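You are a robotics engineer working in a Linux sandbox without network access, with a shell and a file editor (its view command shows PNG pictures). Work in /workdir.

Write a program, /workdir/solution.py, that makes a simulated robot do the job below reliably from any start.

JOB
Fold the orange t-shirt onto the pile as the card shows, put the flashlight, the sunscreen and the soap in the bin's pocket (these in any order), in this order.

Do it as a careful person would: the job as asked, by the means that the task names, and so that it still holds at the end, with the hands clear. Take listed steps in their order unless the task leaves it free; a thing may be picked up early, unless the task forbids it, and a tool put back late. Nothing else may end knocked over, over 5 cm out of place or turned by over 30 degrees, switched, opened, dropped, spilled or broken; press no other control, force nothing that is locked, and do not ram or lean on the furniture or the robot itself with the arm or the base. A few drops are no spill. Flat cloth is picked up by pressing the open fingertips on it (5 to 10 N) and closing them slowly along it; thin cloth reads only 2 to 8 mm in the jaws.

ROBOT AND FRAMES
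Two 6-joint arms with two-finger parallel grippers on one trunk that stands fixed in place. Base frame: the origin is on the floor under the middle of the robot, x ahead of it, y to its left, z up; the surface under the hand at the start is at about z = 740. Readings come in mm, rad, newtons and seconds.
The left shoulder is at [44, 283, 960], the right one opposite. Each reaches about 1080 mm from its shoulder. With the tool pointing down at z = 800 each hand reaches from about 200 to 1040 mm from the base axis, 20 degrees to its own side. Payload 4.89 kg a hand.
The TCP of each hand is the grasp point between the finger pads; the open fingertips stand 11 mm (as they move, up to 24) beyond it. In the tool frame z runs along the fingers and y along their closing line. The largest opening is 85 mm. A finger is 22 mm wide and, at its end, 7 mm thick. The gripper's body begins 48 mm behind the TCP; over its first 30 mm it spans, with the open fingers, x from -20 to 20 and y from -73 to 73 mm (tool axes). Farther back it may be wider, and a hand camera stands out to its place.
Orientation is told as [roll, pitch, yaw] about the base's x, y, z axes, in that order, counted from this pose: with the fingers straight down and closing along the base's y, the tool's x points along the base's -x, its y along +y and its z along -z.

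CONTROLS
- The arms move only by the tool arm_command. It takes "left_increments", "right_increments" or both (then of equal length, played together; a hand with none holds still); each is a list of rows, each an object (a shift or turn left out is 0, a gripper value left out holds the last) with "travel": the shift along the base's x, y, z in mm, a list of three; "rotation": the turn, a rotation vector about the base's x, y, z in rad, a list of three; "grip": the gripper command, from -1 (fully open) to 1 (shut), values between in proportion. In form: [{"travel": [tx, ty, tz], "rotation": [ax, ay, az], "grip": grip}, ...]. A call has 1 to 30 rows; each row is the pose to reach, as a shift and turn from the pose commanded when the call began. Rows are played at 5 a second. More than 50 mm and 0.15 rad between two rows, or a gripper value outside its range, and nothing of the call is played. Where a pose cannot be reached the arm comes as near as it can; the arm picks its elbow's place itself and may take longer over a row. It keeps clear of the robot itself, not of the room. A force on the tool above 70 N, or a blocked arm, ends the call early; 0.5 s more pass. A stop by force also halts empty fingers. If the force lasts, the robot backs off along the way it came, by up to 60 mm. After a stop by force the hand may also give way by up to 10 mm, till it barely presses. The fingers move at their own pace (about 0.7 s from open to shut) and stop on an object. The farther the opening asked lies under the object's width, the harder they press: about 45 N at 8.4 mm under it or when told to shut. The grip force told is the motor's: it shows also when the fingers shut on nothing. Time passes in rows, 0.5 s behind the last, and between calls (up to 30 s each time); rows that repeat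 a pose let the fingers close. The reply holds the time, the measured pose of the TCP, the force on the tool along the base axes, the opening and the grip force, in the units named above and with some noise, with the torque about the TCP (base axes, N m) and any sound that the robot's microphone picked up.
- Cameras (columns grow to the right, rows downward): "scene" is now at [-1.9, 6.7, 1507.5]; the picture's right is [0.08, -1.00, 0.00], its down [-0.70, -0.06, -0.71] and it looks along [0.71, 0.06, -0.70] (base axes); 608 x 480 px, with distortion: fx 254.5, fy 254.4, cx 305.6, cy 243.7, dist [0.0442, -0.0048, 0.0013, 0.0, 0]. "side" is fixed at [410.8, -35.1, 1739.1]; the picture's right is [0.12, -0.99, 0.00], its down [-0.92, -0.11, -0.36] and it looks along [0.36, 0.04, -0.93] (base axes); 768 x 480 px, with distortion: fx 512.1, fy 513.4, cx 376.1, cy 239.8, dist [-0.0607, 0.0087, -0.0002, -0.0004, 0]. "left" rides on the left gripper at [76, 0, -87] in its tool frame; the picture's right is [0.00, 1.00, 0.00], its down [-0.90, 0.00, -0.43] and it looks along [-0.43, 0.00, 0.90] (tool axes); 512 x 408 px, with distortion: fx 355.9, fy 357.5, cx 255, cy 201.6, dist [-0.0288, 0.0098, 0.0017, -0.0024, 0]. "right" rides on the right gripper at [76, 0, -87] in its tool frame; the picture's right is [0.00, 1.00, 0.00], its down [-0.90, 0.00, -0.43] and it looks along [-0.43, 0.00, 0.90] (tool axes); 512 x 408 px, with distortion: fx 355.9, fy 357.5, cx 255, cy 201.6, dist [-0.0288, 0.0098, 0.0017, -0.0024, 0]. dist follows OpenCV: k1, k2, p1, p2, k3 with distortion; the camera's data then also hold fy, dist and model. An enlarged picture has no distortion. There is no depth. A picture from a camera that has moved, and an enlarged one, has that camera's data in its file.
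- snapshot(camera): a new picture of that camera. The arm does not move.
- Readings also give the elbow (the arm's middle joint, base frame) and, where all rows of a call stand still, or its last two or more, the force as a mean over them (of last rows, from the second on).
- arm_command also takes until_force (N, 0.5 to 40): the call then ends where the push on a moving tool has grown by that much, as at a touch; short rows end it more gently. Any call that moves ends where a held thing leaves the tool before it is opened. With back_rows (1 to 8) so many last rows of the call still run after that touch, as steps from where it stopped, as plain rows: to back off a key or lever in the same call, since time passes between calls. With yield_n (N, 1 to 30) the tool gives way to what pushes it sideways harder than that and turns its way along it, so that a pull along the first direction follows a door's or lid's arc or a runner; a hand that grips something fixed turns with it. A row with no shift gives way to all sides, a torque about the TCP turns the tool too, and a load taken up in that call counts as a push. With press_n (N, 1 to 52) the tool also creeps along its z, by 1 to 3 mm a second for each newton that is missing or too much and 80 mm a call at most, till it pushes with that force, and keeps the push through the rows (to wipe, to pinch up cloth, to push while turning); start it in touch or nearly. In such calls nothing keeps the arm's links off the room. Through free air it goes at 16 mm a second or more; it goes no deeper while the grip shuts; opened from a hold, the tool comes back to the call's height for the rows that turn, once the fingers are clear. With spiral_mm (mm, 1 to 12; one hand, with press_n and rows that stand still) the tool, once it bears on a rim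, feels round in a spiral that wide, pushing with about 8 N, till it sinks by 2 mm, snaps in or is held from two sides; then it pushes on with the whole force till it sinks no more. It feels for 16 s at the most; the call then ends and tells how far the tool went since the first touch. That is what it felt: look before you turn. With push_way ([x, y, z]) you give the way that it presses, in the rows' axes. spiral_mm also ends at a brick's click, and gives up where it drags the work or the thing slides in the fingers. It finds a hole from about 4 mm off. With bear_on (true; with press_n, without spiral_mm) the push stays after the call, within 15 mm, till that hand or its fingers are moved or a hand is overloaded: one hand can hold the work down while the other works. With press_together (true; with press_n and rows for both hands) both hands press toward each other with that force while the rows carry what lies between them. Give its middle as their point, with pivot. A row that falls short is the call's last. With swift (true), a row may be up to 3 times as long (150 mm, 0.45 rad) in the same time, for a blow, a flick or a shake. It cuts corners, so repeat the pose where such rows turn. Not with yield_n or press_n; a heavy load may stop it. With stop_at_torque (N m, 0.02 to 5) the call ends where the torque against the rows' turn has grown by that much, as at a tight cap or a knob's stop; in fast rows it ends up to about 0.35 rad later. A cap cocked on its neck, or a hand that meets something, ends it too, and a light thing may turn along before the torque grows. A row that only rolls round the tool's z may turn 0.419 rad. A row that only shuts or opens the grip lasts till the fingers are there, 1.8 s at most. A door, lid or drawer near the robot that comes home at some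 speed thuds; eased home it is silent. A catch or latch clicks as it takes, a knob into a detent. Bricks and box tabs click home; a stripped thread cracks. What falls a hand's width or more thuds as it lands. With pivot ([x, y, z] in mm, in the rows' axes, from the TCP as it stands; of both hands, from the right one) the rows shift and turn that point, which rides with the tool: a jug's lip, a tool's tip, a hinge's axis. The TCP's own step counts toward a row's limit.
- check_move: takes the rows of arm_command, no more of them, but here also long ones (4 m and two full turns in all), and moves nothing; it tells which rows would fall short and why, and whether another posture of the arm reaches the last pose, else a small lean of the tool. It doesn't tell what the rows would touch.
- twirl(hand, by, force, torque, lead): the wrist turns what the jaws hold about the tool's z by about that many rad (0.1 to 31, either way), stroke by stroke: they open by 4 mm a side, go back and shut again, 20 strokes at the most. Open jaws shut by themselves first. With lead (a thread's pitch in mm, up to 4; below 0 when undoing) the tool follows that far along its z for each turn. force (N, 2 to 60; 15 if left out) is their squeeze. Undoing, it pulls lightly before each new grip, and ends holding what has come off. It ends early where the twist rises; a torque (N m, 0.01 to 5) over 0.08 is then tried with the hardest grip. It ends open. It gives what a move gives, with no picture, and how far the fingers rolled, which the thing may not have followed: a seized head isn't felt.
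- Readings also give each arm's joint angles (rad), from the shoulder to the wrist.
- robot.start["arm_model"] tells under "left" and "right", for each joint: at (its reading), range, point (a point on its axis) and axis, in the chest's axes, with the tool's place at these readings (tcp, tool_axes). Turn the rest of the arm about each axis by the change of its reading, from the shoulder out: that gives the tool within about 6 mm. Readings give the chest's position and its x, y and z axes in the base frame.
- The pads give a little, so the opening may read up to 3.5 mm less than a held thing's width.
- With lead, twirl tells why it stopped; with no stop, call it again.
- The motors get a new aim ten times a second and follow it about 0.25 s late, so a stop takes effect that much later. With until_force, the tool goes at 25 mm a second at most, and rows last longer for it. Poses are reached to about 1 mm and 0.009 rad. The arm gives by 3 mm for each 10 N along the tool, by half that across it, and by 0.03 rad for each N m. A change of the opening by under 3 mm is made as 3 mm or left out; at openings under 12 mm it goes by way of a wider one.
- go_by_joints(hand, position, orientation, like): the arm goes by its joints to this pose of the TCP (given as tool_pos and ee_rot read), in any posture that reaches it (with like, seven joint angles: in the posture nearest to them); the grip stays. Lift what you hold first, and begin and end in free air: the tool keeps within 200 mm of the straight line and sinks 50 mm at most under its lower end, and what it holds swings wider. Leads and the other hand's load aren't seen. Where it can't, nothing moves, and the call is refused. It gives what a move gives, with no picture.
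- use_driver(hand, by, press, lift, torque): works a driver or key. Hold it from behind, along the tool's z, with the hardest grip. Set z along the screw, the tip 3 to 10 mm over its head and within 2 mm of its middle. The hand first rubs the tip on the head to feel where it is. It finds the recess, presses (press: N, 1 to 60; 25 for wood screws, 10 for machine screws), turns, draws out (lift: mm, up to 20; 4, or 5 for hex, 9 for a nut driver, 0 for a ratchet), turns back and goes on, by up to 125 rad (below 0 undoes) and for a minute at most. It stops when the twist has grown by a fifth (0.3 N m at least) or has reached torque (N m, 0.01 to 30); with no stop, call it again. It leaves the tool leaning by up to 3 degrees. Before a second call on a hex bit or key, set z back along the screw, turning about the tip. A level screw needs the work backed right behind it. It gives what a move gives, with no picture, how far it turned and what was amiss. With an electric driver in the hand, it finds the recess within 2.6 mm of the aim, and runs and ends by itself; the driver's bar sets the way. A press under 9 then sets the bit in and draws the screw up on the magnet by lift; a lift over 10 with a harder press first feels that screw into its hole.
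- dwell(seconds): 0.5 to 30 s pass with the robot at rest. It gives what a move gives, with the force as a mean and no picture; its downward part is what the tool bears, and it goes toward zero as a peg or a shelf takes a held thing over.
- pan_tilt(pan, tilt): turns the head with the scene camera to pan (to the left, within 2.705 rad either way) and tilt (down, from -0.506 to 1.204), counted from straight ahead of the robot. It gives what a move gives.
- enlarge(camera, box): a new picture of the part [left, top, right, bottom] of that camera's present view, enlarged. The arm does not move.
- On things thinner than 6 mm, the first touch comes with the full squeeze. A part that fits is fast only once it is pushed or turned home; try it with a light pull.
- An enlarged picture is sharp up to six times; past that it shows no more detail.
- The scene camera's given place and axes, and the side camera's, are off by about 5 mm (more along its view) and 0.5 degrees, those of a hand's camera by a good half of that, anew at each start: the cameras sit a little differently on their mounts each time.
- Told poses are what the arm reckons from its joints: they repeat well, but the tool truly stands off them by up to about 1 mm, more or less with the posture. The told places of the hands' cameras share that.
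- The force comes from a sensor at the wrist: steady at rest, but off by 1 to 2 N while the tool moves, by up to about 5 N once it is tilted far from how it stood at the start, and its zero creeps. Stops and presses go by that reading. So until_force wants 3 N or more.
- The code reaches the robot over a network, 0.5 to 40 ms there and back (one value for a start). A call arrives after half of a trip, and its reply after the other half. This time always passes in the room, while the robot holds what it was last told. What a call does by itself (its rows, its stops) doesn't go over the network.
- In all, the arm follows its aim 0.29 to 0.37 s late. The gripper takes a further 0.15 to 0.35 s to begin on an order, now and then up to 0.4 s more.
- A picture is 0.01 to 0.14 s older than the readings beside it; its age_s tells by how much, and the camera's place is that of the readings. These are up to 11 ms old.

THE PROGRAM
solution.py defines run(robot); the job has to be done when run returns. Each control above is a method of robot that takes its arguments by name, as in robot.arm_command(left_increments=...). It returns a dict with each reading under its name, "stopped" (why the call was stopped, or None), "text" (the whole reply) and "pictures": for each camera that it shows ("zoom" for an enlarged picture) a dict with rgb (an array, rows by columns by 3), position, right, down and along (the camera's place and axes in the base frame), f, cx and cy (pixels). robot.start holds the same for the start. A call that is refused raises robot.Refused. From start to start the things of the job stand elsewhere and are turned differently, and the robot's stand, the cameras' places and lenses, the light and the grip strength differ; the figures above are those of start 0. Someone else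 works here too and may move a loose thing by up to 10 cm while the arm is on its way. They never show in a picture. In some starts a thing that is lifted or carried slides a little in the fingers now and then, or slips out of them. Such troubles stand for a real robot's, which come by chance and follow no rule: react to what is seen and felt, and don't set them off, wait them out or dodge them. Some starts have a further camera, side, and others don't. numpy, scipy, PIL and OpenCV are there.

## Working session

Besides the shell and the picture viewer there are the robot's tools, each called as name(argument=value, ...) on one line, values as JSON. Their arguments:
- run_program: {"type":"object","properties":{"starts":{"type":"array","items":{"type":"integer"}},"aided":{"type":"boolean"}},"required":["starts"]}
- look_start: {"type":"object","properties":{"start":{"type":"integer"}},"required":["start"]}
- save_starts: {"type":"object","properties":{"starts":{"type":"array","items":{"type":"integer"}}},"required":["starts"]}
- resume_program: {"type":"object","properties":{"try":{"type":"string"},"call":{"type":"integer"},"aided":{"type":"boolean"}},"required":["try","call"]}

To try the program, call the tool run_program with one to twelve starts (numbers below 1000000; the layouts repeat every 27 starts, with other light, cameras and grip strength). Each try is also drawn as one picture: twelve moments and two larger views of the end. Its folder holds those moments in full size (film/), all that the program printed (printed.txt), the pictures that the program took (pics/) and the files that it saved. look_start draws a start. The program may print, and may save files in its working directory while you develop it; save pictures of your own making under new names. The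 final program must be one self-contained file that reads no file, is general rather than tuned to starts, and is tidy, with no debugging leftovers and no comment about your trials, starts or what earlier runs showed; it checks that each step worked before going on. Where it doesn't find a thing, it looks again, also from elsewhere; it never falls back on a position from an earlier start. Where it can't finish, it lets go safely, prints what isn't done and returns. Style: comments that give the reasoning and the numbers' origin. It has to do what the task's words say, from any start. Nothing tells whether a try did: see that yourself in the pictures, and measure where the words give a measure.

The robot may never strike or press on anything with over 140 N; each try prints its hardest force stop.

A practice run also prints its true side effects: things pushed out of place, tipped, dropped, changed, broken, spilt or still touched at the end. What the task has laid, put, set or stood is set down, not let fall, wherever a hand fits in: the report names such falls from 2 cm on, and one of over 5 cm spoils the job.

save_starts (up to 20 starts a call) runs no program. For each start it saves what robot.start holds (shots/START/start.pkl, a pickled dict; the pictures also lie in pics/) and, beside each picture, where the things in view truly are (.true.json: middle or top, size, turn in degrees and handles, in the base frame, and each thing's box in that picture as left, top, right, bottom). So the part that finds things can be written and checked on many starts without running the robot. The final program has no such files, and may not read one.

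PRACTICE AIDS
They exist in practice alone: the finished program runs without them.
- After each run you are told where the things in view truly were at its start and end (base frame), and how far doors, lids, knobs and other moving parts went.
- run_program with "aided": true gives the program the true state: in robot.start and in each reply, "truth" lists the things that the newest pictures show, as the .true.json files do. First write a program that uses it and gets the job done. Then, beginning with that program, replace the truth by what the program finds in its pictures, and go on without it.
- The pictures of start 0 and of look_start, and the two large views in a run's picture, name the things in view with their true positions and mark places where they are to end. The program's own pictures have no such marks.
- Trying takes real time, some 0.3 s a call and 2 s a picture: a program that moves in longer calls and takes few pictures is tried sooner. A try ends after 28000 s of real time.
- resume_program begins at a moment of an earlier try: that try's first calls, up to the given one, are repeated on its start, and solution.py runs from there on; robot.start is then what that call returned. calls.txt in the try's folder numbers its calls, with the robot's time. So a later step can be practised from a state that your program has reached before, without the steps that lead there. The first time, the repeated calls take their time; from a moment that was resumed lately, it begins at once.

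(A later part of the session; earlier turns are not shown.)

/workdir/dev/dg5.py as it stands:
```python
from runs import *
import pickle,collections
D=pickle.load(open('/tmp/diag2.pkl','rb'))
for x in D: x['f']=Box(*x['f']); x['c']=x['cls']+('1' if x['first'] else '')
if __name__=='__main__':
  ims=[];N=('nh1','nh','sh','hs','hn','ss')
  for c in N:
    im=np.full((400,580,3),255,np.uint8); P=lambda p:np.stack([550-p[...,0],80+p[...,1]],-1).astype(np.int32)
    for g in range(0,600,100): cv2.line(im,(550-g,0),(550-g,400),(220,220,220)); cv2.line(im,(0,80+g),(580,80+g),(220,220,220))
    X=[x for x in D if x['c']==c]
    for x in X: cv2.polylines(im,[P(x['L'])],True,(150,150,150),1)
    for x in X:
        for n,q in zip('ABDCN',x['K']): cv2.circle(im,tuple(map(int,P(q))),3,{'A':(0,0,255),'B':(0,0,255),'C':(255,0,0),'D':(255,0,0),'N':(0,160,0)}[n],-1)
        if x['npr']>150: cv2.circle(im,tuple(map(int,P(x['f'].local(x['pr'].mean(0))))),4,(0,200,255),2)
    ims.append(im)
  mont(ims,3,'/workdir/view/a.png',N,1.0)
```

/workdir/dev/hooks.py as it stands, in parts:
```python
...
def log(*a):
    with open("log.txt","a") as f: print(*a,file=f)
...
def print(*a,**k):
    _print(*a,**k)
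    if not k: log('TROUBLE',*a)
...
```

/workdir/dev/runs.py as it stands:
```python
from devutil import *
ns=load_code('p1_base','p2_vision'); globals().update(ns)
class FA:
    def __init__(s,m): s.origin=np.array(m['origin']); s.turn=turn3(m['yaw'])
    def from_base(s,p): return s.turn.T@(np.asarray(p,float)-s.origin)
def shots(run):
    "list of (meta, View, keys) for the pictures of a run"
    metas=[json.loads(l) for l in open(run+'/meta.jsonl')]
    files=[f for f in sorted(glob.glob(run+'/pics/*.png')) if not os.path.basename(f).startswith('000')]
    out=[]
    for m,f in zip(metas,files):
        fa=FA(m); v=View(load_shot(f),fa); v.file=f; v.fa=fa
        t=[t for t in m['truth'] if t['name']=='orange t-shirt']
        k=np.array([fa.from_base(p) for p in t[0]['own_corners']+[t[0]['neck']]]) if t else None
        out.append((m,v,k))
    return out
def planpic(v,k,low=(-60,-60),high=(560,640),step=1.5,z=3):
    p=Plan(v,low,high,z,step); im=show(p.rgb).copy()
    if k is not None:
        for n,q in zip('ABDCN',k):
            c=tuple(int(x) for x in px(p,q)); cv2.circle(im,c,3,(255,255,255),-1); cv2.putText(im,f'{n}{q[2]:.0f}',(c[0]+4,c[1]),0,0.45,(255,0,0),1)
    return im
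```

```bash
cd /workdir/dev; cat p5_items.py; cat hooks.py e14.py e16.py x.sh ed.py; cat mock.py
```

```text
# ----------------------------------------------------------------------------------------------
# The small things
# ----------------------------------------------------------------------------------------------

POCKET, POCKET_FLOOR = vec(94.0, 252.0), 4.0       # its middle lies 148 mm in front of the bin's
# Each thing's place along the pocket, and its turn: 26, 84 and 90 mm in a row leave gaps of 10 to
# 16 mm. The soap keeps the flashlight, which may roll, off the standing sunscreen.
PLACES = {"sunscreen": (103.0, 0.0), "soap": (38.0, np.pi / 2), "flashlight": (-65.0, np.pi / 2)}
CARRY = RIM + 24                  # a carried thing's underside clears the rim even if it slides down a little


def gap(points, things):
    """How far these points keep from things that stand on the table or in the pocket, sideways or upward."""
    return min(np.maximum(thing.clearance(points), points[:, 2] - 1.15 * thing.height).min() for thing in things)


def outline_of(thing, z):
    ring = thing.corners
    return np.column_stack([np.concatenate([np.linspace(a, b, 8) for a, b in zip(ring, np.roll(ring, 1, 0))]), [z] * 32])


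def better(old, new):
    """The newer sighting of a thing, unless that was hidden in part."""
    return new if new and new.match > min(old.match, 0.7) else old


class Packing(Work):
    @property
    def pocket(self):
        return Box(self.bin.place((-148, 0)), self.bin.yaw, POCKET)

    def in_pocket(self, thing):
        return self.pocket.clearance(thing.middle) < -8 and self.pocket.clearance(thing.corners).max() < 14

    def obstacles(self, things):
        """These things, the four walls of the pocket, and the rest of the bin with the shirts in it."""
        pocket, (x, y) = self.pocket, POCKET / 2 + 3
        walls = [((-x, 0), (6, BIN[1])), ((0, y), (2 * x, 6)), ((0, -y), (2 * x, 6)), ((x + 147, 0), (300, BIN[1]))]
        return [*things, Thing("pile", self.pile.middle, self.pile.yaw, PILE + 20, PILE_TOP + 45),
                *[Thing("bin", pocket.place(at), pocket.yaw, size, RIM) for at, size in walls]]

    def find_things(self):
        """Looks at the bin and to its right, and elsewhere for as long as something is not seen well."""
        things = {}
        for target, height, yaw in (((230, -290), 600, 0.0), ((330, -430), 480, 0.0), ((120, -400), 480, 0.5),
                                    ((150, -200), 420, 0.0)):
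            view = self.look(target, height, "right", yaw)
            self.set_bin(find_bin(view, self.pile.middle) or self.bin)
            for thing in filter(None, (find_thing(view, name, self.pile) for name in BODIES)):
                things[thing.name] = max(things.get(thing.name, thing), thing, key=lambda thing: thing.match)
            # In the pocket, its wall hides a part of them.
            if sum(thing.match > (0.3 if self.in_pocket(thing) else 0.6) for thing in things.values()) == len(BODIES):
                break
        return things

    def grips(self, thing):
        """Ways to hold the thing, the most upright first: how awkward each is, its pose, and the width in
        the jaws. The fingertips reach 45 mm down a tall thing, and nearly to the table beside a low one."""
        # Flat faces allow a lean about the line between the pads, but hardly one across it.
        cants = np.arange(-0.3, 0.31, 0.1) if thing.name == "flashlight" else (0.0, 0.1, -0.1)
        tilts = np.arange(-0.9 if thing.fallen else -0.6, 0.61, 0.1)
        found = []
        for turn, flip, tilt, cant in itertools.product((0, 1), (0, np.pi), tilts, cants):
            width, yaw = thing.size[1 - turn], wrap(thing.yaw + turn * np.pi / 2 + flip)
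            lean = turn2(yaw) @ (tilt, cant)
            z = max(thing.height - 45, (9 if thing.name == "soap" else 5) + 11 * abs(np.sin(tilt)) + 30 * abs(cant))
            if width < 60:
                found.append((abs(tilt) + 3 * abs(cant) + 0.03 * abs(yaw) + 0.15 * turn,
                              Pose((*(thing.middle + 12 * lean), z), yaw, lean), width))
        return sorted(found, key=lambda grip: grip[0])

    def free_place(self, thing, others):
        """The thing as it is to lie in the pocket: at its own place, or where there is most room."""
        pocket, obstacles = self.pocket, self.obstacles(others)
        along, turn = PLACES[thing.name]
        places = [Thing(thing.name, pocket.place((0, y)), pocket.yaw + yaw, thing.size, thing.height)
                  for y in np.arange(-110, 111, 3.0) for yaw in (0.0, np.pi / 2)]
        return max(places, key=lambda place: min(gap(outline_of(place, 0), obstacles), 9) - 0.01 * (
            abs(pocket.local(place.middle)[1] - along) + 20 * abs(place.yaw - pocket.yaw - turn)))

    def free_spot(self, thing, others):
        """A spot on the table, right of the bin and near the thing, with up to 100 mm of room all round."""
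        spots = np.array(list(itertools.product(np.arange(90, 380, 15.0),
                                                np.arange(-250, self.arms.wall - TABLE_WIDTH + 70, -15.0))))
        room = np.min([obstacle.clearance(spots) for obstacle in self.obstacles(others)], 0)
        return spots[np.argmax(np.minimum(room, 100) - 0.2 * np.linalg.norm(spots - thing.middle, axis=1))]

    def goals(self, thing, others):
        """Where the thing may be put: how awkward that is, the place of its middle, and its turn on the way.
        A fallen sunscreen is first stood up again on the table, by a quarter turn of the hand. If no
        arm can lean that way, it is laid down with its cap towards the right arm."""
        if not thing.fallen:
            place = self.free_place(thing, others)
            middle = vec(*place.middle, POCKET_FLOOR + thing.height / 2)
            return [(0.0, middle, turn3(place.yaw - thing.yaw + flip)) for flip in (0, np.pi)]
        spot = self.free_spot(thing, others)
        upright = Rotation.from_rotvec(-np.pi / 2 * vec(*perp(heading(thing.yaw)), 0)).as_matrix()
        homeward = angle(self.arms.foot["right"][:2] - spot) - thing.yaw
        return ([(0.05 * abs(turn), vec(*spot, thing.size[0] / 2), turn3(turn) @ upright) for turn in np.arange(-3, 3.1, 0.5)]
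                + [(1.7 + abs(turn), vec(*spot, thing.height / 2), turn3(homeward + turn)) for turn in (0, 0.3, -0.3)])

    def plan(self, thing, others):
        """The hand, its pose at the thing and where it sets that down, the opening of its jaws, and the room
        that all this leaves, counted up to 8 mm. None if no hand reaches."""
        arms, obstacles, goals = self.arms, self.obstacles(others), self.goals(thing, others)
        best, score = None, -np.inf
        for hand, (awkward, grip, width) in itertools.product(HANDS[::-1], self.grips(thing)):
            if 8 - 8 * awkward <= score + 1 or not self.can_descend(hand, grip):
                continue
            for cost, middle, turn in goals:
                put = Pose.of(middle + turn @ (grip.tcp - (*thing.middle, thing.height / 2)), turn @ grip.axes, 0.0)
                cost += max(awkward, np.linalg.norm(put.lean)) + 0.05 * abs(put.yaw - grip.yaw)
                if 8 - 8 * cost <= score + 1 or not self.can_descend(hand, put):
                    continue
                for opening in (width + 28, width + 18):
                    room = min(gap(grip.hull(opening), obstacles), gap(put.hull(width + 8), obstacles), 8)
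                    if room - 8 * cost > score + 1:
                        best, score = (hand, grip, put, opening, room), room - 8 * cost
        return best

    def can_descend(self, hand, pose):
        """Whether the arm reaches this pose from above, with its camera clear of the table."""
        return (pose.tcp[2] + (pose.axes @ (105, 0, -65))[2] > 12 and np.linalg.norm(pose.lean) < 1
                and self.arms.reaches(hand, pose.at + vec(0, 0, 1) * [[0], [95]], pose.yaw, pose.lean).all())

    def approach(self, thing, others):
        """Brings a hand over the thing. Someone may move that meanwhile, so it is seen anew from there.
        Returns the thing and the others as they are then, and the plan for it."""
        arms = self.arms
        for _ in range(5):
            plan = self.plan(thing, others)
            if plan is None or plan[-1] < -3:
                raise Trouble("no hand can get at the %s" % thing.name)
            hand, grip, _, opening, _ = plan
            hover = grip.moved(dz=95)
            if (dist(arms.aim[hand].at, hover.at) < 12 and abs(arms.aim[hand].yaw - hover.yaw) < 0.2
                    and dist(arms.aim[hand].lean, hover.lean) < 0.25):
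                return thing, others, plan
            high = arms.nearest(hand, hover.to(z=max(150, hover.at[2])).at, hover.yaw, 0.9)
            self.travel({hand: [(self.rise(hand, 150), opening), high, (hover, opening, 200), hover]})
            view = arms.picture(hand)
            seen = find_thing(view, thing.name, self.pile)
            if seen is None:
                raise Trouble("the %s is no longer where it was" % thing.name)
            thing = seen if dist(seen.middle, thing.middle) > 30 else better(thing, seen)
            others = [better(other, find_thing(view, other.name, self.pile)) for other in others]
        raise Trouble("the %s is seen somewhere else each time" % thing.name)

    def put_away(self, thing, others):
        arms = self.arms
        thing, others, (hand, grip, put, opening, _) = self.approach(thing, others)
        arms.go(hand, (grip.moved(dz=95), opening), *[grip.to(z=thing.height + 15)] * 2)
        seen = find_thing(arms.picture(hand), thing.name, self.pile)
        if seen is None or dist(seen.middle, thing.middle) > 18 + 12 * thing.fallen:
            raise Trouble("the %s has been moved" % thing.name)
        if arms.go(hand, grip, until_force=5):
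            raise Trouble("the fingers met something beside the %s" % thing.name)
        arms.go(hand, (grip, 0.0))
        self.check_grip(hand, thing)
        path = self.way(thing, grip, put, others)
        stopped = arms.go(hand, (path[0], None, 100), *path[1:], path[-1], speed=160)
        self.check_grip(hand, thing)
        if not stopped:
            arms.go(hand, put.moved(dz=-6), until_force=4)
            self.check_grip(hand, thing)
        # It may have slid down in the fingers by 10 mm; what stops higher is on the rim or on another thing.
        if not thing.fallen and (stopped or arms.aim[hand].at[2] > put.at[2] + 18):
            arms.go(hand, arms.aim[hand].to(z=path[0].at[2]), *path[-2::-1], speed=160)
            arms.go(hand, grip.moved(dz=-6), until_force=4)
            raise Trouble("the %s does not go into the pocket there" % thing.name)
        self.release(hand)

    def release(self, hand):
        now = self.arms.aim[hand]
        self.arms.go(hand, (now, min(self.arms.opening(hand) + 9, 85.0)))
        self.arms.go(hand, now.moved(dz=25), now.moved(dz=95), speed=120)

    def check_grip(self, hand, thing):
        """The thinnest part of any of the things, the sunscreen's cap, is 22 mm across."""
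        if self.arms.opening(hand) < 17:
            raise Trouble("the %s is not in the fingers" % thing.name)

    def way(self, thing, grip, put, others):
        """The path that carries the thing over its place: low, and higher only if something tall is in the way."""
        obstacles = self.obstacles(others)
        beside = grip.towards(put, 0.5).to(self.pocket.place((0, -POCKET[1] / 2 - 70)))
        for height, via in itertools.product((CARRY, 115.0), ([], [beside])):
            path = [pose.moved(dz=height) for pose in (grip, *via, put)]
            steps = [a.towards(b, s) for a, b in zip(path, path[1:]) for s in np.linspace(0, 1, 20)]
            carried = [outline_of(Box(pose.at[:2], thing.yaw + pose.yaw - grip.yaw, thing.size), height) for pose in steps]
            if gap(np.vstack(carried + [pose.hull(thing.size[1]) for pose in steps]), obstacles) > 7:
                break
        return path

    def draw_out(self, thing, others):
        """Draws a thing that is hemmed in towards free room, with the shut fingertips pressed on its top.
        A round one rolls under them, so they set off from behind its crest."""
        arms = self.arms
        way = unit(self.free_spot(thing, others) - thing.middle)
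        start = arms.nearest("right", (*(thing.middle - 6 * way), thing.height), wrap(angle(way), np.pi), 0.6)
        self.travel({"right": [(self.rise("right", 150), 0.0), start.to(z=150), (start.moved(dz=45), 0.0, 200)]})
        pressed = self.touch("right", start, 1.5)
        arms.go("right", *[pressed.moved(*(38 * way), dz) for dz in (0, 0, 10)], speed=40)

    def pack(self):
        """Puts the things in the pocket. Returns the names of those that are not in it in the end."""
        tries = dict.fromkeys(BODIES, 0)
        while True:
            things = self.find_things()
            others = {thing: [other for other in things.values() if other is not thing] for thing in things.values()}
            room = {thing: (self.plan(thing, others[thing]) or [-20])[-1] for thing in others
                    if not self.in_pocket(thing) and tries[thing.name] < 8}
            if not room:
                return [name for name in BODIES if name not in things or not self.in_pocket(things[name])]
            # The tall sunscreen goes first, as it is most in the way.
            thing = max(room, key=lambda thing: room[thing] + 0.1 * thing.height - 2 * tries[thing.name])
            tries[thing.name] += 1
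            hemmed_in = room[thing] < -3 or tries[thing.name] % 5 == 0
            try:
                (self.draw_out if hemmed_in else self.put_away)(thing, others[thing])
            except Trouble as trouble:
                print(trouble)
                for hand in HANDS:
                    if self.arms.aim[hand].at[2] < 200:
                        self.release(hand)
import time as _time, os as _os, re as _re, json as _json
np.set_printoptions(precision=1,suppress=True,linewidth=200)
_T0=_time.time(); _N=[0]; _TRUTH={}; _ARMS=[]
def log(*a):
    with open("log.txt","a") as f: print(*a,file=f)
def variant():
    m=_re.search(r'start(\d+)',_os.getcwd()); return int(m.group(1)) if m else 0
_call=Arms.call
def _logged(self,name,**args):
    rep=_call(self,name,**args); _N[0]+=1; _ARMS[:]=[self]
    tr=rep.get('truth') or []
    for t in tr: _TRUTH[t['name']]=t
    import sys
    f=sys._getframe(1); who=[]
    while f and f.f_code.co_name not in('run','<module>'):
        if f.f_code.co_name not in('play','move','go','call'): who.append(f.f_code.co_name)
        f=f.f_back
    s=f"[{_N[0]}] {name[:4]} {'<'.join(who[:3])} real={_time.time()-_T0:.0f} t={self.reply['t']:.1f}"
    for h in HANDS:
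        if h+'_increments' in args:
            m=self.measured(h); s+=f" {h[0].upper()}{m.at.round()} y{m.yaw:.1f} l{np.linalg.norm(m.lean):.2f} F{self.force(h)} w{self.opening(h)}"
    if rep['stopped']: s+=' STOP '+('touch' if 'as much as was asked' in rep['stopped'] else rep['stopped'][:150])
    if 'fall' in rep['text'] or 'short' in rep['text'] or 'sound' in rep['text']: s+=' TEXT '+' | '.join(l.replace('hand out of reach, approached as far as the arm can','') for l in rep['text'].split('\n') if 'fall' in l or 'short' in l or 'sound' in l)[:200]
    log(s)
    if rep.get('pictures'):
        meta={'n':_N[0],'t':self.reply['t'],'who':who,'cam':list(rep['pictures'])[0],'origin':self.origin.tolist(),'yaw':float(self.yaw),'wall':float(self.wall),'truth':tr,
              'hands':{h:self.measured(h).at.tolist() for h in HANDS},'open':{h:self.opening(h) for h in HANDS}}
        with open('meta.jsonl','a') as f: f.write(_json.dumps(meta)+'\n')
        if any(t['name']=='orange t-shirt' for t in tr): log('   TRUTH',keys().round().tolist(),_TRUTH['orange t-shirt']['lies_open'],_TRUTH['orange t-shirt']['top_z']-740)
    return rep
Arms.call=_logged
def keys():
    t=_TRUTH['orange t-shirt']; return np.array([_ARMS[0].from_base(p) for p in t['own_corners']+[t['neck']]])


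_run=run
def run(robot):
    import traceback
    try: main(robot)
    except Exception: log(traceback.format_exc()[-900:])
_print=print
def print(*a,**k):
    _print(*a,**k)
    if not k: log('TROUBLE',*a)
def resumed(robot,run,bulk={}):
    "a Work set up as in an earlier try"
    import pickle
    s=int(_re.search(r'start(\d+)',run).group(1))
    st=pickle.load(open(f'/workdir/shots/{s%27}/start.pkl','rb'))
    for k in ('arm_model','chest position'):
        if k not in robot.start: robot.start[k]=st[k]
    if 'left_tool_pos' not in robot.start: robot.start.update(robot.dwell(seconds=0.5))
    m=_json.loads(open(f'/workdir/runs/{run}/meta.jsonl').readlines()[-1])
    b=_re.search(r'bin \[ *(\S+) +(\S+) *\] (\S+)',open(f'/workdir/runs/{run}/log.txt').read())
    w=Job(robot); w.arms.set_frame(m['origin'],m['yaw']); w.arms.wall=m['wall']
    w.bin=Box([float(b.group(1)),float(b.group(2))],float(b.group(3)),BIN); w.bulk=dict(bulk); w.pile=Box(w.bin.place((53,0)),w.bin.yaw,PILE)
    log('frame',w.arms.origin,'bin',w.bin.middle,w.bin.yaw,'resumed',run,[w.arms.aim[h].yaw for h in HANDS])
    return w

def _wrap(cls,name,after):
    f=getattr(cls,name)
    def g(*a,**k):
        r=f(*a,**k); after(r,*a,**k); return r
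    setattr(cls,name,staticmethod(g) if isinstance(cls.__dict__.get(name),staticmethod) else g)
_wrap(Cloth,'body',lambda r,c,*y,**k:log('  body',r[0].middle,round(r[0].yaw,2),'fit15 %.2f fit30 %.2f'%(np.mean(abs(r[1])<15),np.mean(abs(r[1])<30)),'print',c.print_shows,'area',c.area))
_wrap(Cloth,'tip',lambda r,c,s:log('  tip',r[0],r[1],'to keys',np.linalg.norm(keys()[:,:2]-r[0],axis=1).round() if _TRUTH else ''))
_wrap(Box,'around',lambda r,*a:log('  box',r.middle,round(r.yaw,3),r.size))
_wrap(Folding,'collar_end',lambda r,v,f:log('  collar',np.array(r),f.place(r)))
_wrap(Work,'survey',lambda r,w:log('frame',w.arms.origin,w.arms.yaw,'wall',w.arms.wall,'bin',w.bin.middle,w.bin.yaw))
_fs=fold_setback
def fold_setback(v,p):
    r=_fs(v,p); t=_TRUTH.get('orange t-shirt'); log('  setback',r,t and np.sort(p.local([_ARMS[0].from_base(c) for c in t['corners']])[:,0])+114.5); return r
_wrap(Folding,'misfit',lambda r,w:log('  misfit',r))
_wrap(Cloth,'lie',lambda r,c:log('  lie',c.area,r and (r.middle,round(r.yaw,2))))
_ft=find_thing
def find_thing(v,n,p):
    r=_ft(v,n,p); t=_TRUTH.get(n)
    if r: log('  thing',n,r.middle,round(np.degrees(r.yaw)),int(r.height),round(r.match,2),t and _ARMS[0].from_base(t['centre']))
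    return r
_hf=hanging_offset
def hanging_offset(*a):
    r=_hf(*a); log('  hanging',round(r,1),0); return r
_rl=relief
def relief(*a):
    r=_rl(*a); log('  relief',len(r),np.percentile(r,(50,95,99))); return r
PATIENCE=450.0
def main(robot): _run(robot)
PATIENCE=640.0
_mf=Folding.misfit; _K=[0]
def _forced(self):
    r=_mf(self); _K[0]+=1
    return 99.0 if _K[0]==1 and self.arms.reply['t']<400 else min(r,1.0)
Folding.misfit=_forced
def main(robot): _run(robot)
#!/bin/bash
# experiment = parts + logging hooks + the script on stdin
cd /workdir; cat dev/p1_base.py dev/p2_vision.py dev/p3_work.py dev/p[4-9]_*.py dev/hooks.py - 2>/dev/null > solution.py; python3 -m py_compile solution.py
def sub(f,a,b):
    s=open(f).read(); assert s.count(a)==1,(f,s.count(a),a); open(f,'w').write(s.replace(a,b))
def between(f,a,b,new):
    s=open(f).read(); i=s.index(a); j=s.index(b,i); open(f,'w').write(s[:i]+new+s[j:])
"whole program on a kinematic robot with scripted shapes"
import sys,traceback,time
from dry import *
import layouts
def mock(s,verbose=False):
    ns=load(); g=type('G',(),ns); Box=ns['Box']; vec=ns['vec']; heading=ns['heading']
    A0,b,T=layouts.arms_for(s)
    r=Robot(s,None); w=ns['Folding'](r) if 'Job' not in ns else ns['Job'](r); A=w.arms
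    A.set_frame(A0.origin,A0.yaw); A.wall=A0.wall; w.bin=Box(b.middle,b.yaw,ns['BIN']); w.pile=Box(w.bin.place((53,0)),b.yaw,ns['PILE'])
    half=[(0,153),(257,152),(243,195),(333,245),(396,128),(441,49),(428,0)]; shirt=np.array(half+[(v,-u) for v,u in half[-2::-1]],float)
    strip=np.array([(0,91),(413,91),(441,49),(428,0),(441,-49),(413,-91),(0,-91)],float)
    st={'n':{}}
    def shape():
        f=sys._getframe(2); who=f.f_code.co_name; k=st['n'][who]=st['n'].get(who,-1)+1
        if who=='find_shirt': who='take_hem'; k=0 if k==0 else 3
        elif who=='take_hem': k=2
        elif who=='take_lowest': who='take_hem'; k=1
        if who=='take_hem':
            if k==3: return np.array([(150,200),(340,250),(330,330),(160,320)])
            c=A.from_base(T['orange t-shirt']['centre'])[:2]
            return [c+np.array([(-90,-70),(100,-80),(20,120),(-100,30)]),np.array([(95,60),(200,150),(240,430),(100,250)]),np.array([(250,40),(350,470),(200,350),(60,160)])][k%3]
        if who=='lay_out': return Box((-90,210),0,(0,0)).place(shirt)
        if who=='spread': return Box(st['slide']-406*heading(0.14),0.14,(0,0)).place(shirt)
        if who=='find_body':
            fo=list(f.f_locals['folded']); up=f.f_back.f_code.co_name
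            return st['frame'].place(shirt if not fo else strip if 1 in fo else np.maximum(shirt,(-1,-91)))
        if who=='overhang': return Box(st['slide']-(220,0)).place(strip) if k==0 else Box(st['slide'],0,(225,188)).corners
        if who=='fold_in_half': return Box(st['top']-(115,0),0,(225,188)).corners
        if who=='misfit': return Box(w.pile.middle,w.pile.yaw,(225,188)).corners
    def init(c,view,z=3.):
        c.plan=ns['Plan'](view,(-160,-460),(600,720),z); m=np.zeros(c.plan.seen.shape,np.uint8)
        cv2.fillPoly(m,[((shape()-c.plan.low)/2)[:,::-1].round().astype(np.int32)],1); c.mask=m>0; c.area=m.sum()*4; c.print_shows=sys._getframe(1).f_code.co_name=='misfit'; c.print=w.pile.place([(-30,0)]); c.whole=True
        c.points=c.plan.xy[c.mask]; c.outline=c.plan.outline(c.mask)
    ns['Cloth'].__init__=init
    sl=ns['Work'].slide
    def slide(self,fr,*k,**kk): 
        r=sl(self,fr,*k,**kk)
        if not r: bad.append('NOSLIDE%s'%fr[-1].middle.round()); return r
        st['slide']=fr[-1].middle; st['frame']=fr[-1] if fr[-1].middle[0]<400 else Box(st['slide']-406*heading(0.14),0.14); return r
    ns['Work'].slide=slide
    def ce(v,f): st['top']=f.place((232,-10)); return (232,-10)
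    ns['Folding'].collar_end=staticmethod(ce); ns['find_pile']=lambda *a:w.pile.corners
    seq=iter([25,-25,-8,8]*9); ns['fold_setback']=lambda *a:next(seq); ns['PATIENCE']=1; ns['hanging_offset']=lambda *a:6; ns['relief']=lambda *a:np.array([20,25.]); msgs=[]; ns['print']=lambda *a,**k:print(*a,**k) if k else msgs.append(str(a))
    play=ns['Arms'].play; bad=[]
    def checked(self,rows,**o):
        who=[f.name for f in traceback.extract_stack()[:-1] if f.name not in('move','go','carry','mock','<module>')][-4:]
        for i in range(len(next(iter(rows.values())))):
            p={h:rows[h][i][0] if h in rows else self.aim[h] for h in ns['HANDS']}
            rm=self.room('left',p['left'],p['right'])
            if rm<-5 and verbose: print(i,round(rm),[(p[h].at.round(),round(p[h].yaw,1),p[h].lean) for h in p])
            if rm<-5: bad.append('ROOM '+'/'.join(who[-3:])+str(round(rm,-1)))
            for h in rows:
                self.STRETCH=815
                if not self.reaches(h,p[h].at,p[h].yaw,p[h].lean): bad.append('/'.join(who[-3:])+':'+h[0])
                self.STRETCH=803
        return play(self,rows,**o)
    ns['Arms'].play=checked
    t=time.time()
    try: res=str(w.fold_shirt())+' '.join(msgs)
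    except Exception as e: res=' '.join(f.name for f in traceback.extract_tb(e.__traceback__)[1:])+': '+repr(e)
    L=open('log.txt').read()
    print(s,res,'t=%.0f'%r.st['t'],'cpu %.1f'%(time.time()-t),'turns',L.count('carry<turn_in'),'touch',L.count('touch<slide'),' '.join(sorted(set(bad))).replace('fold_shirt/','').replace('travel/travel','tr'))
    if verbose: print(L)
if __name__=='__main__':
    for s in (map(int,sys.argv[1].split(',')) if len(sys.argv)>1 else range(27)): mock(s,len(sys.argv)>2)
```

```bash
cd /workdir/dev; cat dg7.py; echo ------; cat dg8.py; echo -----; cat dg2.py | head -40; ls /tmp/diag*; nproc
```

```text
from dg6 import *
OUT=np.array(HALF_SHIRT+[(a,-b) for a,b in HALF_SHIRT[-2::-1]],float)
img=np.zeros((500,600),np.uint8); cv2.fillPoly(img,[(OUT+(0,300))[:,::-1].astype(np.int32)],1)
FLAT=np.argwhere(img[::5,::5])*5.0-(0,300)
HEM,SLV=vec(0,-152),vec(333,245)
HOLDS={'nh':[(HEM,vec(435,60)),(HEM,vec(410,0))],'sh':[(HEM,SLV),(HEM,vec(375,160))],'ss':[(SLV*(1,-1),SLV),(SLV*(1,-1),vec(255,195)),(vec(255,-195),SLV)]}
HOLDS['hn']=[(b,a) for a,b in HOLDS['nh'][:1]]; HOLDS['hs']=[(b,a) for a,b in HOLDS['sh']]
def grid(p):
    g=np.zeros((70,50),bool); i=((p+(50,100))//10).astype(int).clip(0,(69,49)); g[i[:,0],i[:,1]]=1; return g
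def notch(x):
    L=x['L2']; t=L[(L[:,1]<110)&(L[:,0]>80)&(L[:,0]<x['n2']-80)]
    if x['npr']>300: return x['g'].local(x['pr'].mean(0))
    from scipy.spatial import cKDTree
    deep=t[t[:,1]>np.median(t[:,1])+25] if len(t) else t
    return deep.mean(0) if len(deep)>25 else None
for x in D:
    m=np.zeros((700,500),np.uint8); cv2.fillPoly(m,[(x['L2']+(50,100))[:,::-1].astype(np.int32)],1); seen=m[5::10,5::10]>0; x['seen']=seen; x['fits']={}; x['pp']=notch(x)
    for c,H in HOLDS.items():
        for a,b in H:
            fl=Box(a,angle(b-a)); P=fl.local(FLAT); P[:,1]=abs(P[:,1]); span=dist(a,b); pp=abs(fl.local((285,0)))
            for k in (0.7,0.85,1.0):
              for sh in (-0.1,0,0.1):
                M=np.array([[x['n2']/span,0],[sh,k]])
                g=grid(P@M); x['fits'].setdefault(c,[]).append(((g&seen).sum()/(g|seen).sum(),0 if x['pp'] is None else dist(pp@M,x['pp'])))
for w in (0,0.001,0.002):
    C=collections.Counter()
    for x in D:
        sc={c:max(f[0]-w*min(f[1],100) for f in F) for c,F in x['fits'].items()}; sc['hn']-=0.03
        C[x['c'],max(sc,key=sc.get)]+=1
    print(w,sum(v for k,v in C.items() if k[0][:2]==k[1]),' '.join(f'{a}>{b}:{v}' for (a,b),v in sorted(C.items())))
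------
from dg6 import *
def corner(x):
    L=x['L2']; r=np.hypot(*L.T); sc=L[:,1]-0.6*L[:,0]; i=np.argmax(sc); tip=L[i]
    ring=np.roll(L,-i,0); far=np.linalg.norm(ring-tip,axis=1)>40
    a,b=ring[np.argmax(far)]-tip,ring[::-1][np.argmax(far[::-1])]-tip; ang=np.degrees((angle(b)-angle(a))%(2*np.pi))
    j=np.argmin(np.hypot(*ring.T)); seg=ring[:j] if j<len(ring)/2 else ring[j:]; dev=seg@perp(unit(tip))
    ok=x['cls'][1]=='h' and np.sort(np.linalg.norm(x['K2'][:2]-tip,axis=1))[0]<35 and dist(*x['K2'][:2])>100
    return ok,np.hypot(*tip),np.degrees(angle(tip)),ang,dev.min(),dev.max()
R=collections.defaultdict(list)
for x in D: c=corner(x); R[x['c'],c[0]].append(c[1:])
for k in sorted(R):
    v=np.array(R[k]).round().astype(int)
    print(k,len(v),*([tuple(map(int,q)) for q in v[np.argsort(v[:,0])]] if k[0]!='nh1' else (v.min(0),v.max(0))),sep=' ')
-----
from runs import *
import pickle
D=pickle.load(open('/tmp/diag.pkl','rb'))
for x in D:
    v=View.__new__(View); v.__dict__.update(x['v']); x['v']=v; k=x['k']
    x['r']='ABDCN'[np.argmin(np.linalg.norm(k[:,:2]-x['R'][:2],axis=1))]
    x['l']='ABDCN'[np.argmax((k[:,:2]-x['R'][:2])@heading(1.35)-0.5*(k[:,:2]-x['R'][:2])@perp(heading(1.35)))]
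    x['cls']=''.join({'A':'h','B':'h','C':'s','D':'s','N':'n'}[c] for c in x['l']+x['r'])
if __name__=='__main__':
    X=sorted([x for x in D if not x['first']],key=lambda x:x['cls'])
    import collections; print(collections.Counter(x['cls'] for x in X),collections.Counter(x['cls'] for x in D if x['first']))
    X=[x for x in X if x['cls'] in sys.argv[1].split(',')]
    mont([planpic(x['v'],x['k'],step=2.5,low=(-10,-20),high=(400,540)) for x in X],8,'/workdir/view/a.png',[f"{x['run'][1:3]}.{x['run'][9:]}:{x['n']} {x['cls']}" for x in X],1.0)
/tmp/diag.pkl
/tmp/diag2.pkl
2
```

```bash
cd /workdir/dev; cat dg6.py | head -40; echo; python3 dg8.py | cut -c1-900; python3 dg7.py | cut -c1-500; cat dg3.py | head -20
```

```text
from dg5 import *
NB=int(sys.argv[1]) if len(sys.argv)>1 and __name__=='__main__' else 12
def describe(o,R):
    L=Box(R[:2],1.35).local(o); a=o[np.argmin(L[:,0]+0.7*L[:,1])]; b=o[np.argmax(L[:,0]-0.7*L[:,1])]
    f=Box(a,angle(b-a)); n=dist(a,b); L=f.local(o); P=L-(n/2,0); th=np.arctan2(P[:,1],-P[:,0]); r=np.hypot(*P.T)
    pr=np.array([r[abs(th-t)<0.05].max() if (abs(th-t)<0.05).any() else 0 for t in (np.arange(NB)+.5)*np.pi/NB])
    return f,n,pr,L
for x in D: x['g'],x['n2'],x['p'],x['L2']=describe(x['o'],x['R']); x['K2']=x['g'].local(x['k'])
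if __name__=='__main__':
  N=('nh1','nh','sh','hs','hn','ss')
  for mode in ('abs','rel','relmean'):
    F=lambda x:x['p'] if mode=='abs' else x['p']/x['n2']*470 if mode=='rel' else x['p']/x['p'].mean()*230
    C=collections.Counter()
    for x in D:
        if x['c'] not in N: continue
        P={c:np.median([F(y) for y in D if y['c']==c and y is not x],0) for c in N}
        C[x['c'],min(P,key=lambda c:np.abs(P[c]-F(x)).sum())[:2]]+=1
    print(mode,sum(v for k,v in C.items() if k[0][:2]==k[1]),' '.join(f'{a}>{b}:{v}' for (a,b),v in sorted(C.items())))
    C=collections.Counter()
    for x in D:
        y=min((y for y in D if y is not x),key=lambda y:np.abs(F(y)-F(x)).sum()); C[x['cls'],y['cls']]+=1
    print('  1nn',sum(v for k,v in C.items() if k[0][:2]==k[1]),' '.join(f'{a}>{b}:{v}' for (a,b),v in sorted(C.items())))
  for c in N: print(c,np.median([x['p'] for x in D if x['c']==c],0).round(),np.median([x['n2'] for x in D if x['c']==c]).round())

('hh', np.False_) 1 (182, 55, 118, -19, 20)
('hn', False) 10 (112, 82, 125, -7, 20) (143, 79, 97, -13, 4) (170, 53, 135, 0, 10) (174, 85, 101, 0, 14) (175, 82, 99, -7, 10) (193, 66, 92, -1, 23) (196, 58, 106, -15, 7) (254, 70, 104, -7, 14) (259, 52, 114, -1, 34) (308, 74, 96, -2, 36)
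('hs', False) 28 (186, 53, 135, -13, 5) (206, 62, 126, -8, 16) (208, 73, 135, -2, 32) (220, 67, 133, -5, 17) (230, 68, 171, -8, 51) (240, 62, 131, -4, 28) (240, 63, 168, 0, 43) (252, 61, 137, 0, 30) (254, 54, 132, -3, 31) (262, 65, 148, 0, 33) (266, 65, 135, -3, 25) (268, 56, 131, -7, 25) (273, 64, 147, 0, 32) (279, 67, 102, -5, 30) (282, 56, 128, -4, 24) (284, 59, 126, -3, 31) (287, 64, 160, 0, 47) (292, 58, 139, 0, 28) (293, 50, 132, -5, 22) (294, 51, 135, -3, 31) (294, 54, 130, -3, 33) (296, 54, 139, -5, 32) (297, 58, 136, -10, 35) (302, 57, 123, -63, 4) (306, 56, 100, -58, 5) (315, 53, 112, 0, 47) (341, 46, 118, -14, 15) (360, 44, 102, -4, 34)
('nh', False) 14 (77, 68, 126, -4, 10) (98, 43, 169, -1, 8) (104, 64, 110, -10, 16) (117, 58, 117, -2, 9) (124, 72, 106, -1, 9) (125, 52, 100, -3, 12) (149, 67, 99, -16, 2) (226, 48, 102, -3, 29) (250, 54, 107, 0, 23) (262, 65, 105, -2, 14) (286, 58, 107, 0, 20) (341, 47, 104, -40, 21) (347, 52, 100, -13, 11) (362, 50, 110, -29, 78)
('nh', True) 31 (190, 67, 94, -13, 7) (206, 70, 94, -5, 10) (218, 72, 94, -12, 3) (222, 62, 94, -10, 4) (234, 58, 92, -7, 9) (235, 65, 100, -8, 10) (238, 62, 100, -16, 3) (246, 59, 104, -13, 13) (248, 65, 109, -1, 9) (253, 70, 96, -2, 30) (256, 63, 105, -11, 14) (260, 69, 109, -2, 5) (261, 63, 101, -11, 5) (262, 59, 86, -9, 3) (263, 59, 106, -4, 12) (263, 61, 102, -15, 3) (264, 63, 100, -7, 4) (266, 64, 98, -8, 5) (269, 61, 108, -6, 7) (269, 68, 100, 0, 12) (269, 61, 96, -6, 4) (271, 64, 96, -17, 3) (271, 65, 94, -6, 6) (272, 70, 94, -16, 3) (279, 60, 100, -9, 3) (279, 61, 102, -15, 8) (283, 62, 98, -1, 23) (283, 66, 94, -2, 9) (285, 63, 108, -1, 10) (286, 62, 110, -2, 4) (289, 66, 104, -1, 16)
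('nh1', True) 84 [256  63  94 -21   2] [296  75 119   0  21]
('sh', np.False_) 13 (159, 50, 170, 0, 22) (198, 45, 130, -2, 16) (251, 78, 93, -58, 3) (259, 74, 101, -60, 8) (263, 61, 111, -52, 8) (270, 49, 84, -24, 14) (274, 71, 99, -58, 7) (280, 55, 107, -18, 6) (285, 80, 95, -51, 12) (316, 53, 103, -16, 9) (337, 56, 99, -14, 12) (337, 57, 104, -9, 36) (338, 47, 102, -9, 19)
('sh', True) 4 (259, 53, 106, -6, 16) (260, 56, 130, -1, 12) (263, 57, 145, 0, 20) (308, 51, 106, -3, 14)
('sn', False) 1 (226, 55, 94, -22, 36)
('ss', False) 31 (92, 92, 105, 0, 21) (190, 61, 165, 0, 41) (202, 79, 99, -40, 3) (218, 47, 98, -6, 15) (237, 75, 139, -23, 10) (249, 69, 87, -45, 10) (252, 81, 98, -43, 2) (256, 68, 98, -48, 9) (256, 65, 113, -55, 7) (259, 71, 126, -37, 9) (261, 70, 116, -55, 2) (265, 60, 125, -43, 7) (268, 72, 104, -55, 2) (269, 73, 111, -28, 13) (272, 78, 106, -28, 8) (272, 66, 124, -21, 11) (273, 72, 104, -53, 2) (275, 65, 145, -29, 16) (276, 68, 96, -53, 2) (279, 47, 98, 0, 35) (280, 77, 98, -38, 3) (282, 69, 96, -54, 2) (283, 58, 121, -35, 13) (286, 55, 134, -57, 3) (289, 70, 117, -46, 3) (290, 65, 117, -56, 16) (291, 79, 98, -41, 12) (294, 48, 106, -21, 17) (300, 61, 144, -17, 20) (322, 63, 140, -44, 16) (336, 40, 96, -10, 24)
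0 160 hh>sh:1 hn>hn:3 hn>hs:1 hn>nh:3 hn>sh:3 hs>hs:21 hs>nh:1 hs>sh:4 hs>ss:2 nh>hn:1 nh>hs:4 nh>nh:23 nh>sh:16 nh>ss:1 nh1>nh:80 nh1>sh:4 sh>hs:2 sh>nh:1 sh>sh:14 sn>sh:1 ss>hs:2 ss>sh:10 ss>ss:19
0.001 163 hh>sh:1 hn>hn:3 hn>hs:2 hn>nh:3 hn>sh:2 hs>hs:22 hs>sh:4 hs>ss:2 nh>hs:4 nh>nh:24 nh>sh:16 nh>ss:1 nh1>nh:80 nh1>sh:4 sh>hs:1 sh>nh:1 sh>sh:15 sn>sh:1 ss>hs:2 ss>nh:1 ss>sh:9 ss>ss:19
0.002 162 hh>sh:1 hn>hn:3 hn>hs:3 hn>nh:2 hn>sh:2 hs>hs:22 hs>sh:4 hs>ss:2 nh>hs:4 nh>nh:24 nh>sh:16 nh>ss:1 nh1>nh:80 nh1>sh:4 sh>hs:1 sh>nh:1 sh>sh:15 sn>sh:1 ss>hs:2 ss>nh:1 ss>sh:10 ss>ss:18
from dg2 import *
import collections
OUT=np.array(HALF_SHIRT+[(a,-b) for a,b in HALF_SHIRT[-2::-1]],float)
img=np.zeros((500,600),np.uint8); cv2.fillPoly(img,[(OUT+(0,300))[:,::-1].astype(np.int32)],1)
FLAT=np.argwhere(img[::5,::5])*5.0-(0,300)
HEM,SLV=vec(5,-147),vec(325,235)
HOLDS={'nh':[(HEM,vec(420,y)) for y in(80,20)]+[(HEM,vec(340,60))],'sh':[(HEM,SLV),(HEM,vec(375,160))],'ss':[(SLV*(1,-1),SLV),(SLV*(1,-1),vec(255,195)),(vec(255,-195),SLV)]}
HOLDS['hn']=[(b,a) for a,b in HOLDS['nh'][:2]]; HOLDS['hs']=[(b,a) for a,b in HOLDS['sh']]
def classify(cloth,frame,z=None):
    L=frame.local(cloth.points); L=L[L[:,0]>40]
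    end=L[:,0].max()
    def grid(p):
        g=np.zeros((70,50),bool); i=((p+(50,100))//10).astype(int).clip(0,(69,49)); g[i[:,0],i[:,1]]=1; g[:9]=0; return g
    seen=grid(L); fits=[]
    for c,H in HOLDS.items():
        for a,b in H:
            fl=Box(a,angle(b-a)); P=fl.local(FLAT); P[:,1]=abs(P[:,1]); span=dist(a,b)
            for k in (0.6,0.7,0.8,0.9,1.0):
              for s in (0.9,1.0,1.1):
                for tilt in(-0.1,0,0.1):
```

```bash
cd /workdir/runs; ls | tail -14 | tr '\n' ' '; echo; python3 - <<'E'
import re,glob,numpy as np
W=[];T=[]
for f in sorted(glob.glob('/workdir/runs/02[3-6]*/log.txt')):
    L=open(f).read().split('\n'); first=True
    for i,l in enumerate(L):
        if 'arm_ bite<' in l and 'carry<' in L[i+1]: W.append((l.split()[2][5:9],*re.findall(r' w([\d.]+)',l)))
        if 'snap picture<look<take_lowest' in l:
            for m in L[i+1:i+4]:
                if m.startswith('  tip'):
                    T.append((first,*map(float,re.search(r'\[ *(\S+) +(\S+?) *\]',m).groups()))); first=False; break
for k in ('fold','lay_'):
    v=np.array([w[1:] for w in W if w[0]==k],float); print(k,len(v),np.percentile(v,(0,5,50,95,98,100)))
T=np.array(T)
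for k in (1,0): print(k,len(T[T[:,0]==k]),np.percentile(T[T[:,0]==k][:,1:],(0,5,10,25,50,75,95,100),axis=0).T)
E
cat /workdir/dev/layouts.py | head -30; cat /workdir/dev/dg5.py | head -20
```

```text
025_start8 025_start9 026_start27 026_start28 026_start29 026_start30 026_start32 026_start33 026_start38 026_start39 026_start41 026_start44 026_start48 026_start51 
fold 32 [ 2.3    2.73   4.05  31.28  36.296 36.4  ]
lay_ 29 [4.    6.    7.6   8.6   8.858 9.7  ]
1 24 [[ 58.   64.3  68.4  85.  102.  110.5 117.7 128. ]
 [ 12.   18.6  25.6  49.5  60.   74.5  95.4  98. ]]
0 167 [[-58.  -33.4 -26.  -13.    6.   44.  148.  196. ]
 [-12.   14.   25.2  61.  110.  164.  266.2 368. ]]
from runs import *
def layout(s):
    T=truth(s); p=T["bin's pocket"]; ty=np.radians(-45) if s%27==10 else 0.
    by=wrap(np.radians(p['yaw'])-ty,np.pi)+ty
    mid=vec(*p['top'][:2])+148*heading(by)
    box=Box(mid,by,BIN)
    return T,box,ty
def arms_for(s):
    T,box,ty=layout(s)
    r=FakeRobot(s); A=Arms(r)
    view=View(r.start['pictures']['scene'],A)
    pile=Box.around(find_pile(view,(-200,-1200),(1300,1200))).middle
    yaw,gap,_=find_edge(view,pile,angle(pile)+np.radians(np.arange(-40,40,1.0)),np.arange(220,450,3.0),(-250,450))
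    _,right,_=find_edge(view,pile,[yaw+np.pi/2],np.arange(250,600,3.0),(-250,250))
    gap-=22
    o=pile-gap*heading(ty); n=perp(heading(ty)); o2=o+n*np.max((box.corners-o)@n)
    A.set_frame((*o2,740),ty); A.wall=TABLE_WIDTH-right-(o2-o)@n
    return A,Box((box.middle-o2)@turn2(ty),box.yaw-ty,BIN),T
if __name__=='__main__':
  for s in range(27):
    A,b,T=arms_for(s)
    print(s,'feet',A.foot['left'][:2].round(),A.foot['right'][:2].round(),'wall',round(A.wall),'bin',b.middle.round(),round(np.degrees(b.yaw)),'heap',A.from_base(T['orange t-shirt']['centre'])[:2].round())
from runs import *
import pickle,collections
D=pickle.load(open('/tmp/diag2.pkl','rb'))
for x in D: x['f']=Box(*x['f']); x['c']=x['cls']+('1' if x['first'] else '')
if __name__=='__main__':
  ims=[];N=('nh1','nh','sh','hs','hn','ss')
  for c in N:
    im=np.full((400,580,3),255,np.uint8); P=lambda p:np.stack([550-p[...,0],80+p[...,1]],-1).astype(np.int32)
    for g in range(0,600,100): cv2.line(im,(550-g,0),(550-g,400),(220,220,220)); cv2.line(im,(0,80+g),(580,80+g),(220,220,220))
    X=[x for x in D if x['c']==c]
    for x in X: cv2.polylines(im,[P(x['L'])],True,(150,150,150),1)
    for x in X:
        for n,q in zip('ABDCN',x['K']): cv2.circle(im,tuple(map(int,P(q))),3,{'A':(0,0,255),'B':(0,0,255),'C':(255,0,0),'D':(255,0,0),'N':(0,160,0)}[n],-1)
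        if x['npr']>150: cv2.circle(im,tuple(map(int,P(x['f'].local(x['pr'].mean(0))))),4,(0,200,255),2)
    ims.append(im)
  mont(ims,3,'/workdir/view/a.png',N,1.0)
```

```bash
cd /workdir/runs; python3 - <<'E'
import re,glob,numpy as np
for f in sorted(glob.glob('/workdir/runs/026*/log.txt'))[:7]:
    L=open(f).read().split('\n'); out=[]; last=None; new=False
    for i,l in enumerate(L):
        if 'arm_ pinch<' in l and ' L[' in l: last=re.search(r'L\[ *(\S+) +(\S+)',l).groups()+(l.split()[2].split('<')[1][6:9],); new=True
        if 'snap picture<look<take_lowest' in l:
            for m in L[i+1:i+4]:
                if m.startswith('  tip'):
                    t=re.search(r'\[ *(\S+) +(\S+?) *\]',m).groups(); k=np.array(re.search(r'keys \[(.*)\]',m).group(1).split(),float)
                    out.append(('\n  from %s,%s %s:'%last if new else '')+' (%s,%s %s%d)'%(*t,'ABDCN'[k.argmin()],k.min())); new=False; break
    print(f.split('/')[-2],''.join(out).replace('.',''))
E
```

```text
026_start27 
  from 302,291 tip: (66,50 A7)
  from 359,-234 ins: (8,94 A2) (-2,112 A2) (0,170 A2) (46,232 A2)
  from 167,254 tip: (42,32 D15)
  from 91,147 tip: (-4,20 C8) (20,84 C12)
  from 79,170 tip: (156,-12 D9) (168,22 D7)
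  from 130,230 tip: (-18,66 B62) (-2,146 B73) (-10,182 B66) (14,242 B72)
  from 76,219 tip: (-44,98 N41) (-50,126 N41) (-54,190 N51) (6,298 C59)
  from 59,248 tip: (92,38 B24)
  from 65,360 tip: (-20,28 D8) (0,100 D9) (-4,112 D12) (2,162 D8)
  from 83,204 tip: (62,98 C15)
  from 205,139 tip: (118,114 D14)
  from 113,179 tip: (-18,94 C21) (-24,126 C30) (-34,200 C40) (-4,298 C9)
026_start28 
  from 310,305 tip: (74,18 A19)
  from 391,201 tip: (6,14 A1) (26,84 A1)
  from 249,340 tip: (18,42 B11)
  from 44,199 tip: (24,16 C2)
  from 168,142 tip: (66,24 B2)
  from 465,218 tip: (-26,46 A3) (-6,124 A4) (-10,158 A2) (8,230 A3)
  from 87,253 tip: (6,166 C7) (0,186 C10) (24,258 C8)
  from 57,279 tip: (38,44 A11)
  from 389,190 tip: (22,12 A7)
026_start29 
  from 261,284 tip: (108,56 A5)
  from 202,272 tip: (66,240 B14)
  from 147,129 tip: (116,54 N114)
  from 221,293 tip: (30,62 C11)
  from 171,132 tip: (-20,62 B6) (-12,152 B5) (-12,190 B2) (22,262 B5)
  from 459,200 tip: (6,84 A48) (-12,110 A29) (-22,172 A16) (30,260 A5)
026_start30 
  from 190,318 tip: (94,52 A2)
  from 409,-152 ins: (36,14 A47)
  from 103,97 tip: (-54,116 N61) (-58,144 N62) (-52,190 N52) (12,254 N37)
  from 209,239 tip: (-28,106 D6) (-32,116 D5) (-26,178 D4) (36,242 D17)
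  from 77,168 tip: (100,12 A25)
026_start32 
  from 238,397 tip: (86,52 A3)
  from 370,-182 ins: (2,108 A6) (-4,118 A8) (-12,156 A8) (24,198 A11)
  from 87,124 tip: (132,12 D9)
  from 102,183 tip: (0,62 B9) (26,132 B18)
  from 467,225 tip: (20,62 A14)
  from 318,87 ins: (-4,122 D64) (-12,142 D61) (-12,234 D38) (64,290 D44)
  from 142,213 tip: (24,68 B4)
026_start33 
  from 292,356 tip: (96,58 A2)
  from 379,-117 ins: (86,92 B14)
  from 233,233 tip: (90,106 C65)
  from 181,176 tip: (-20,32 C4) (-6,114 C1) (-10,150 C5) (2,224 C5)
  from 75,242 tip: (88,68 D29)
  from 153,73 tip: (-22,86 C10) (-26,112 C11) (-36,184 C6) (20,282 C16)
  from 106,198 tip: (102,60 N49)
  from 96,114 tip: (100,6 A13) (128,58 A12)
026_start38 
  from 317,372 tip: (116,80 A4)
  from 391,-176 ins: (58,64 A2)
```

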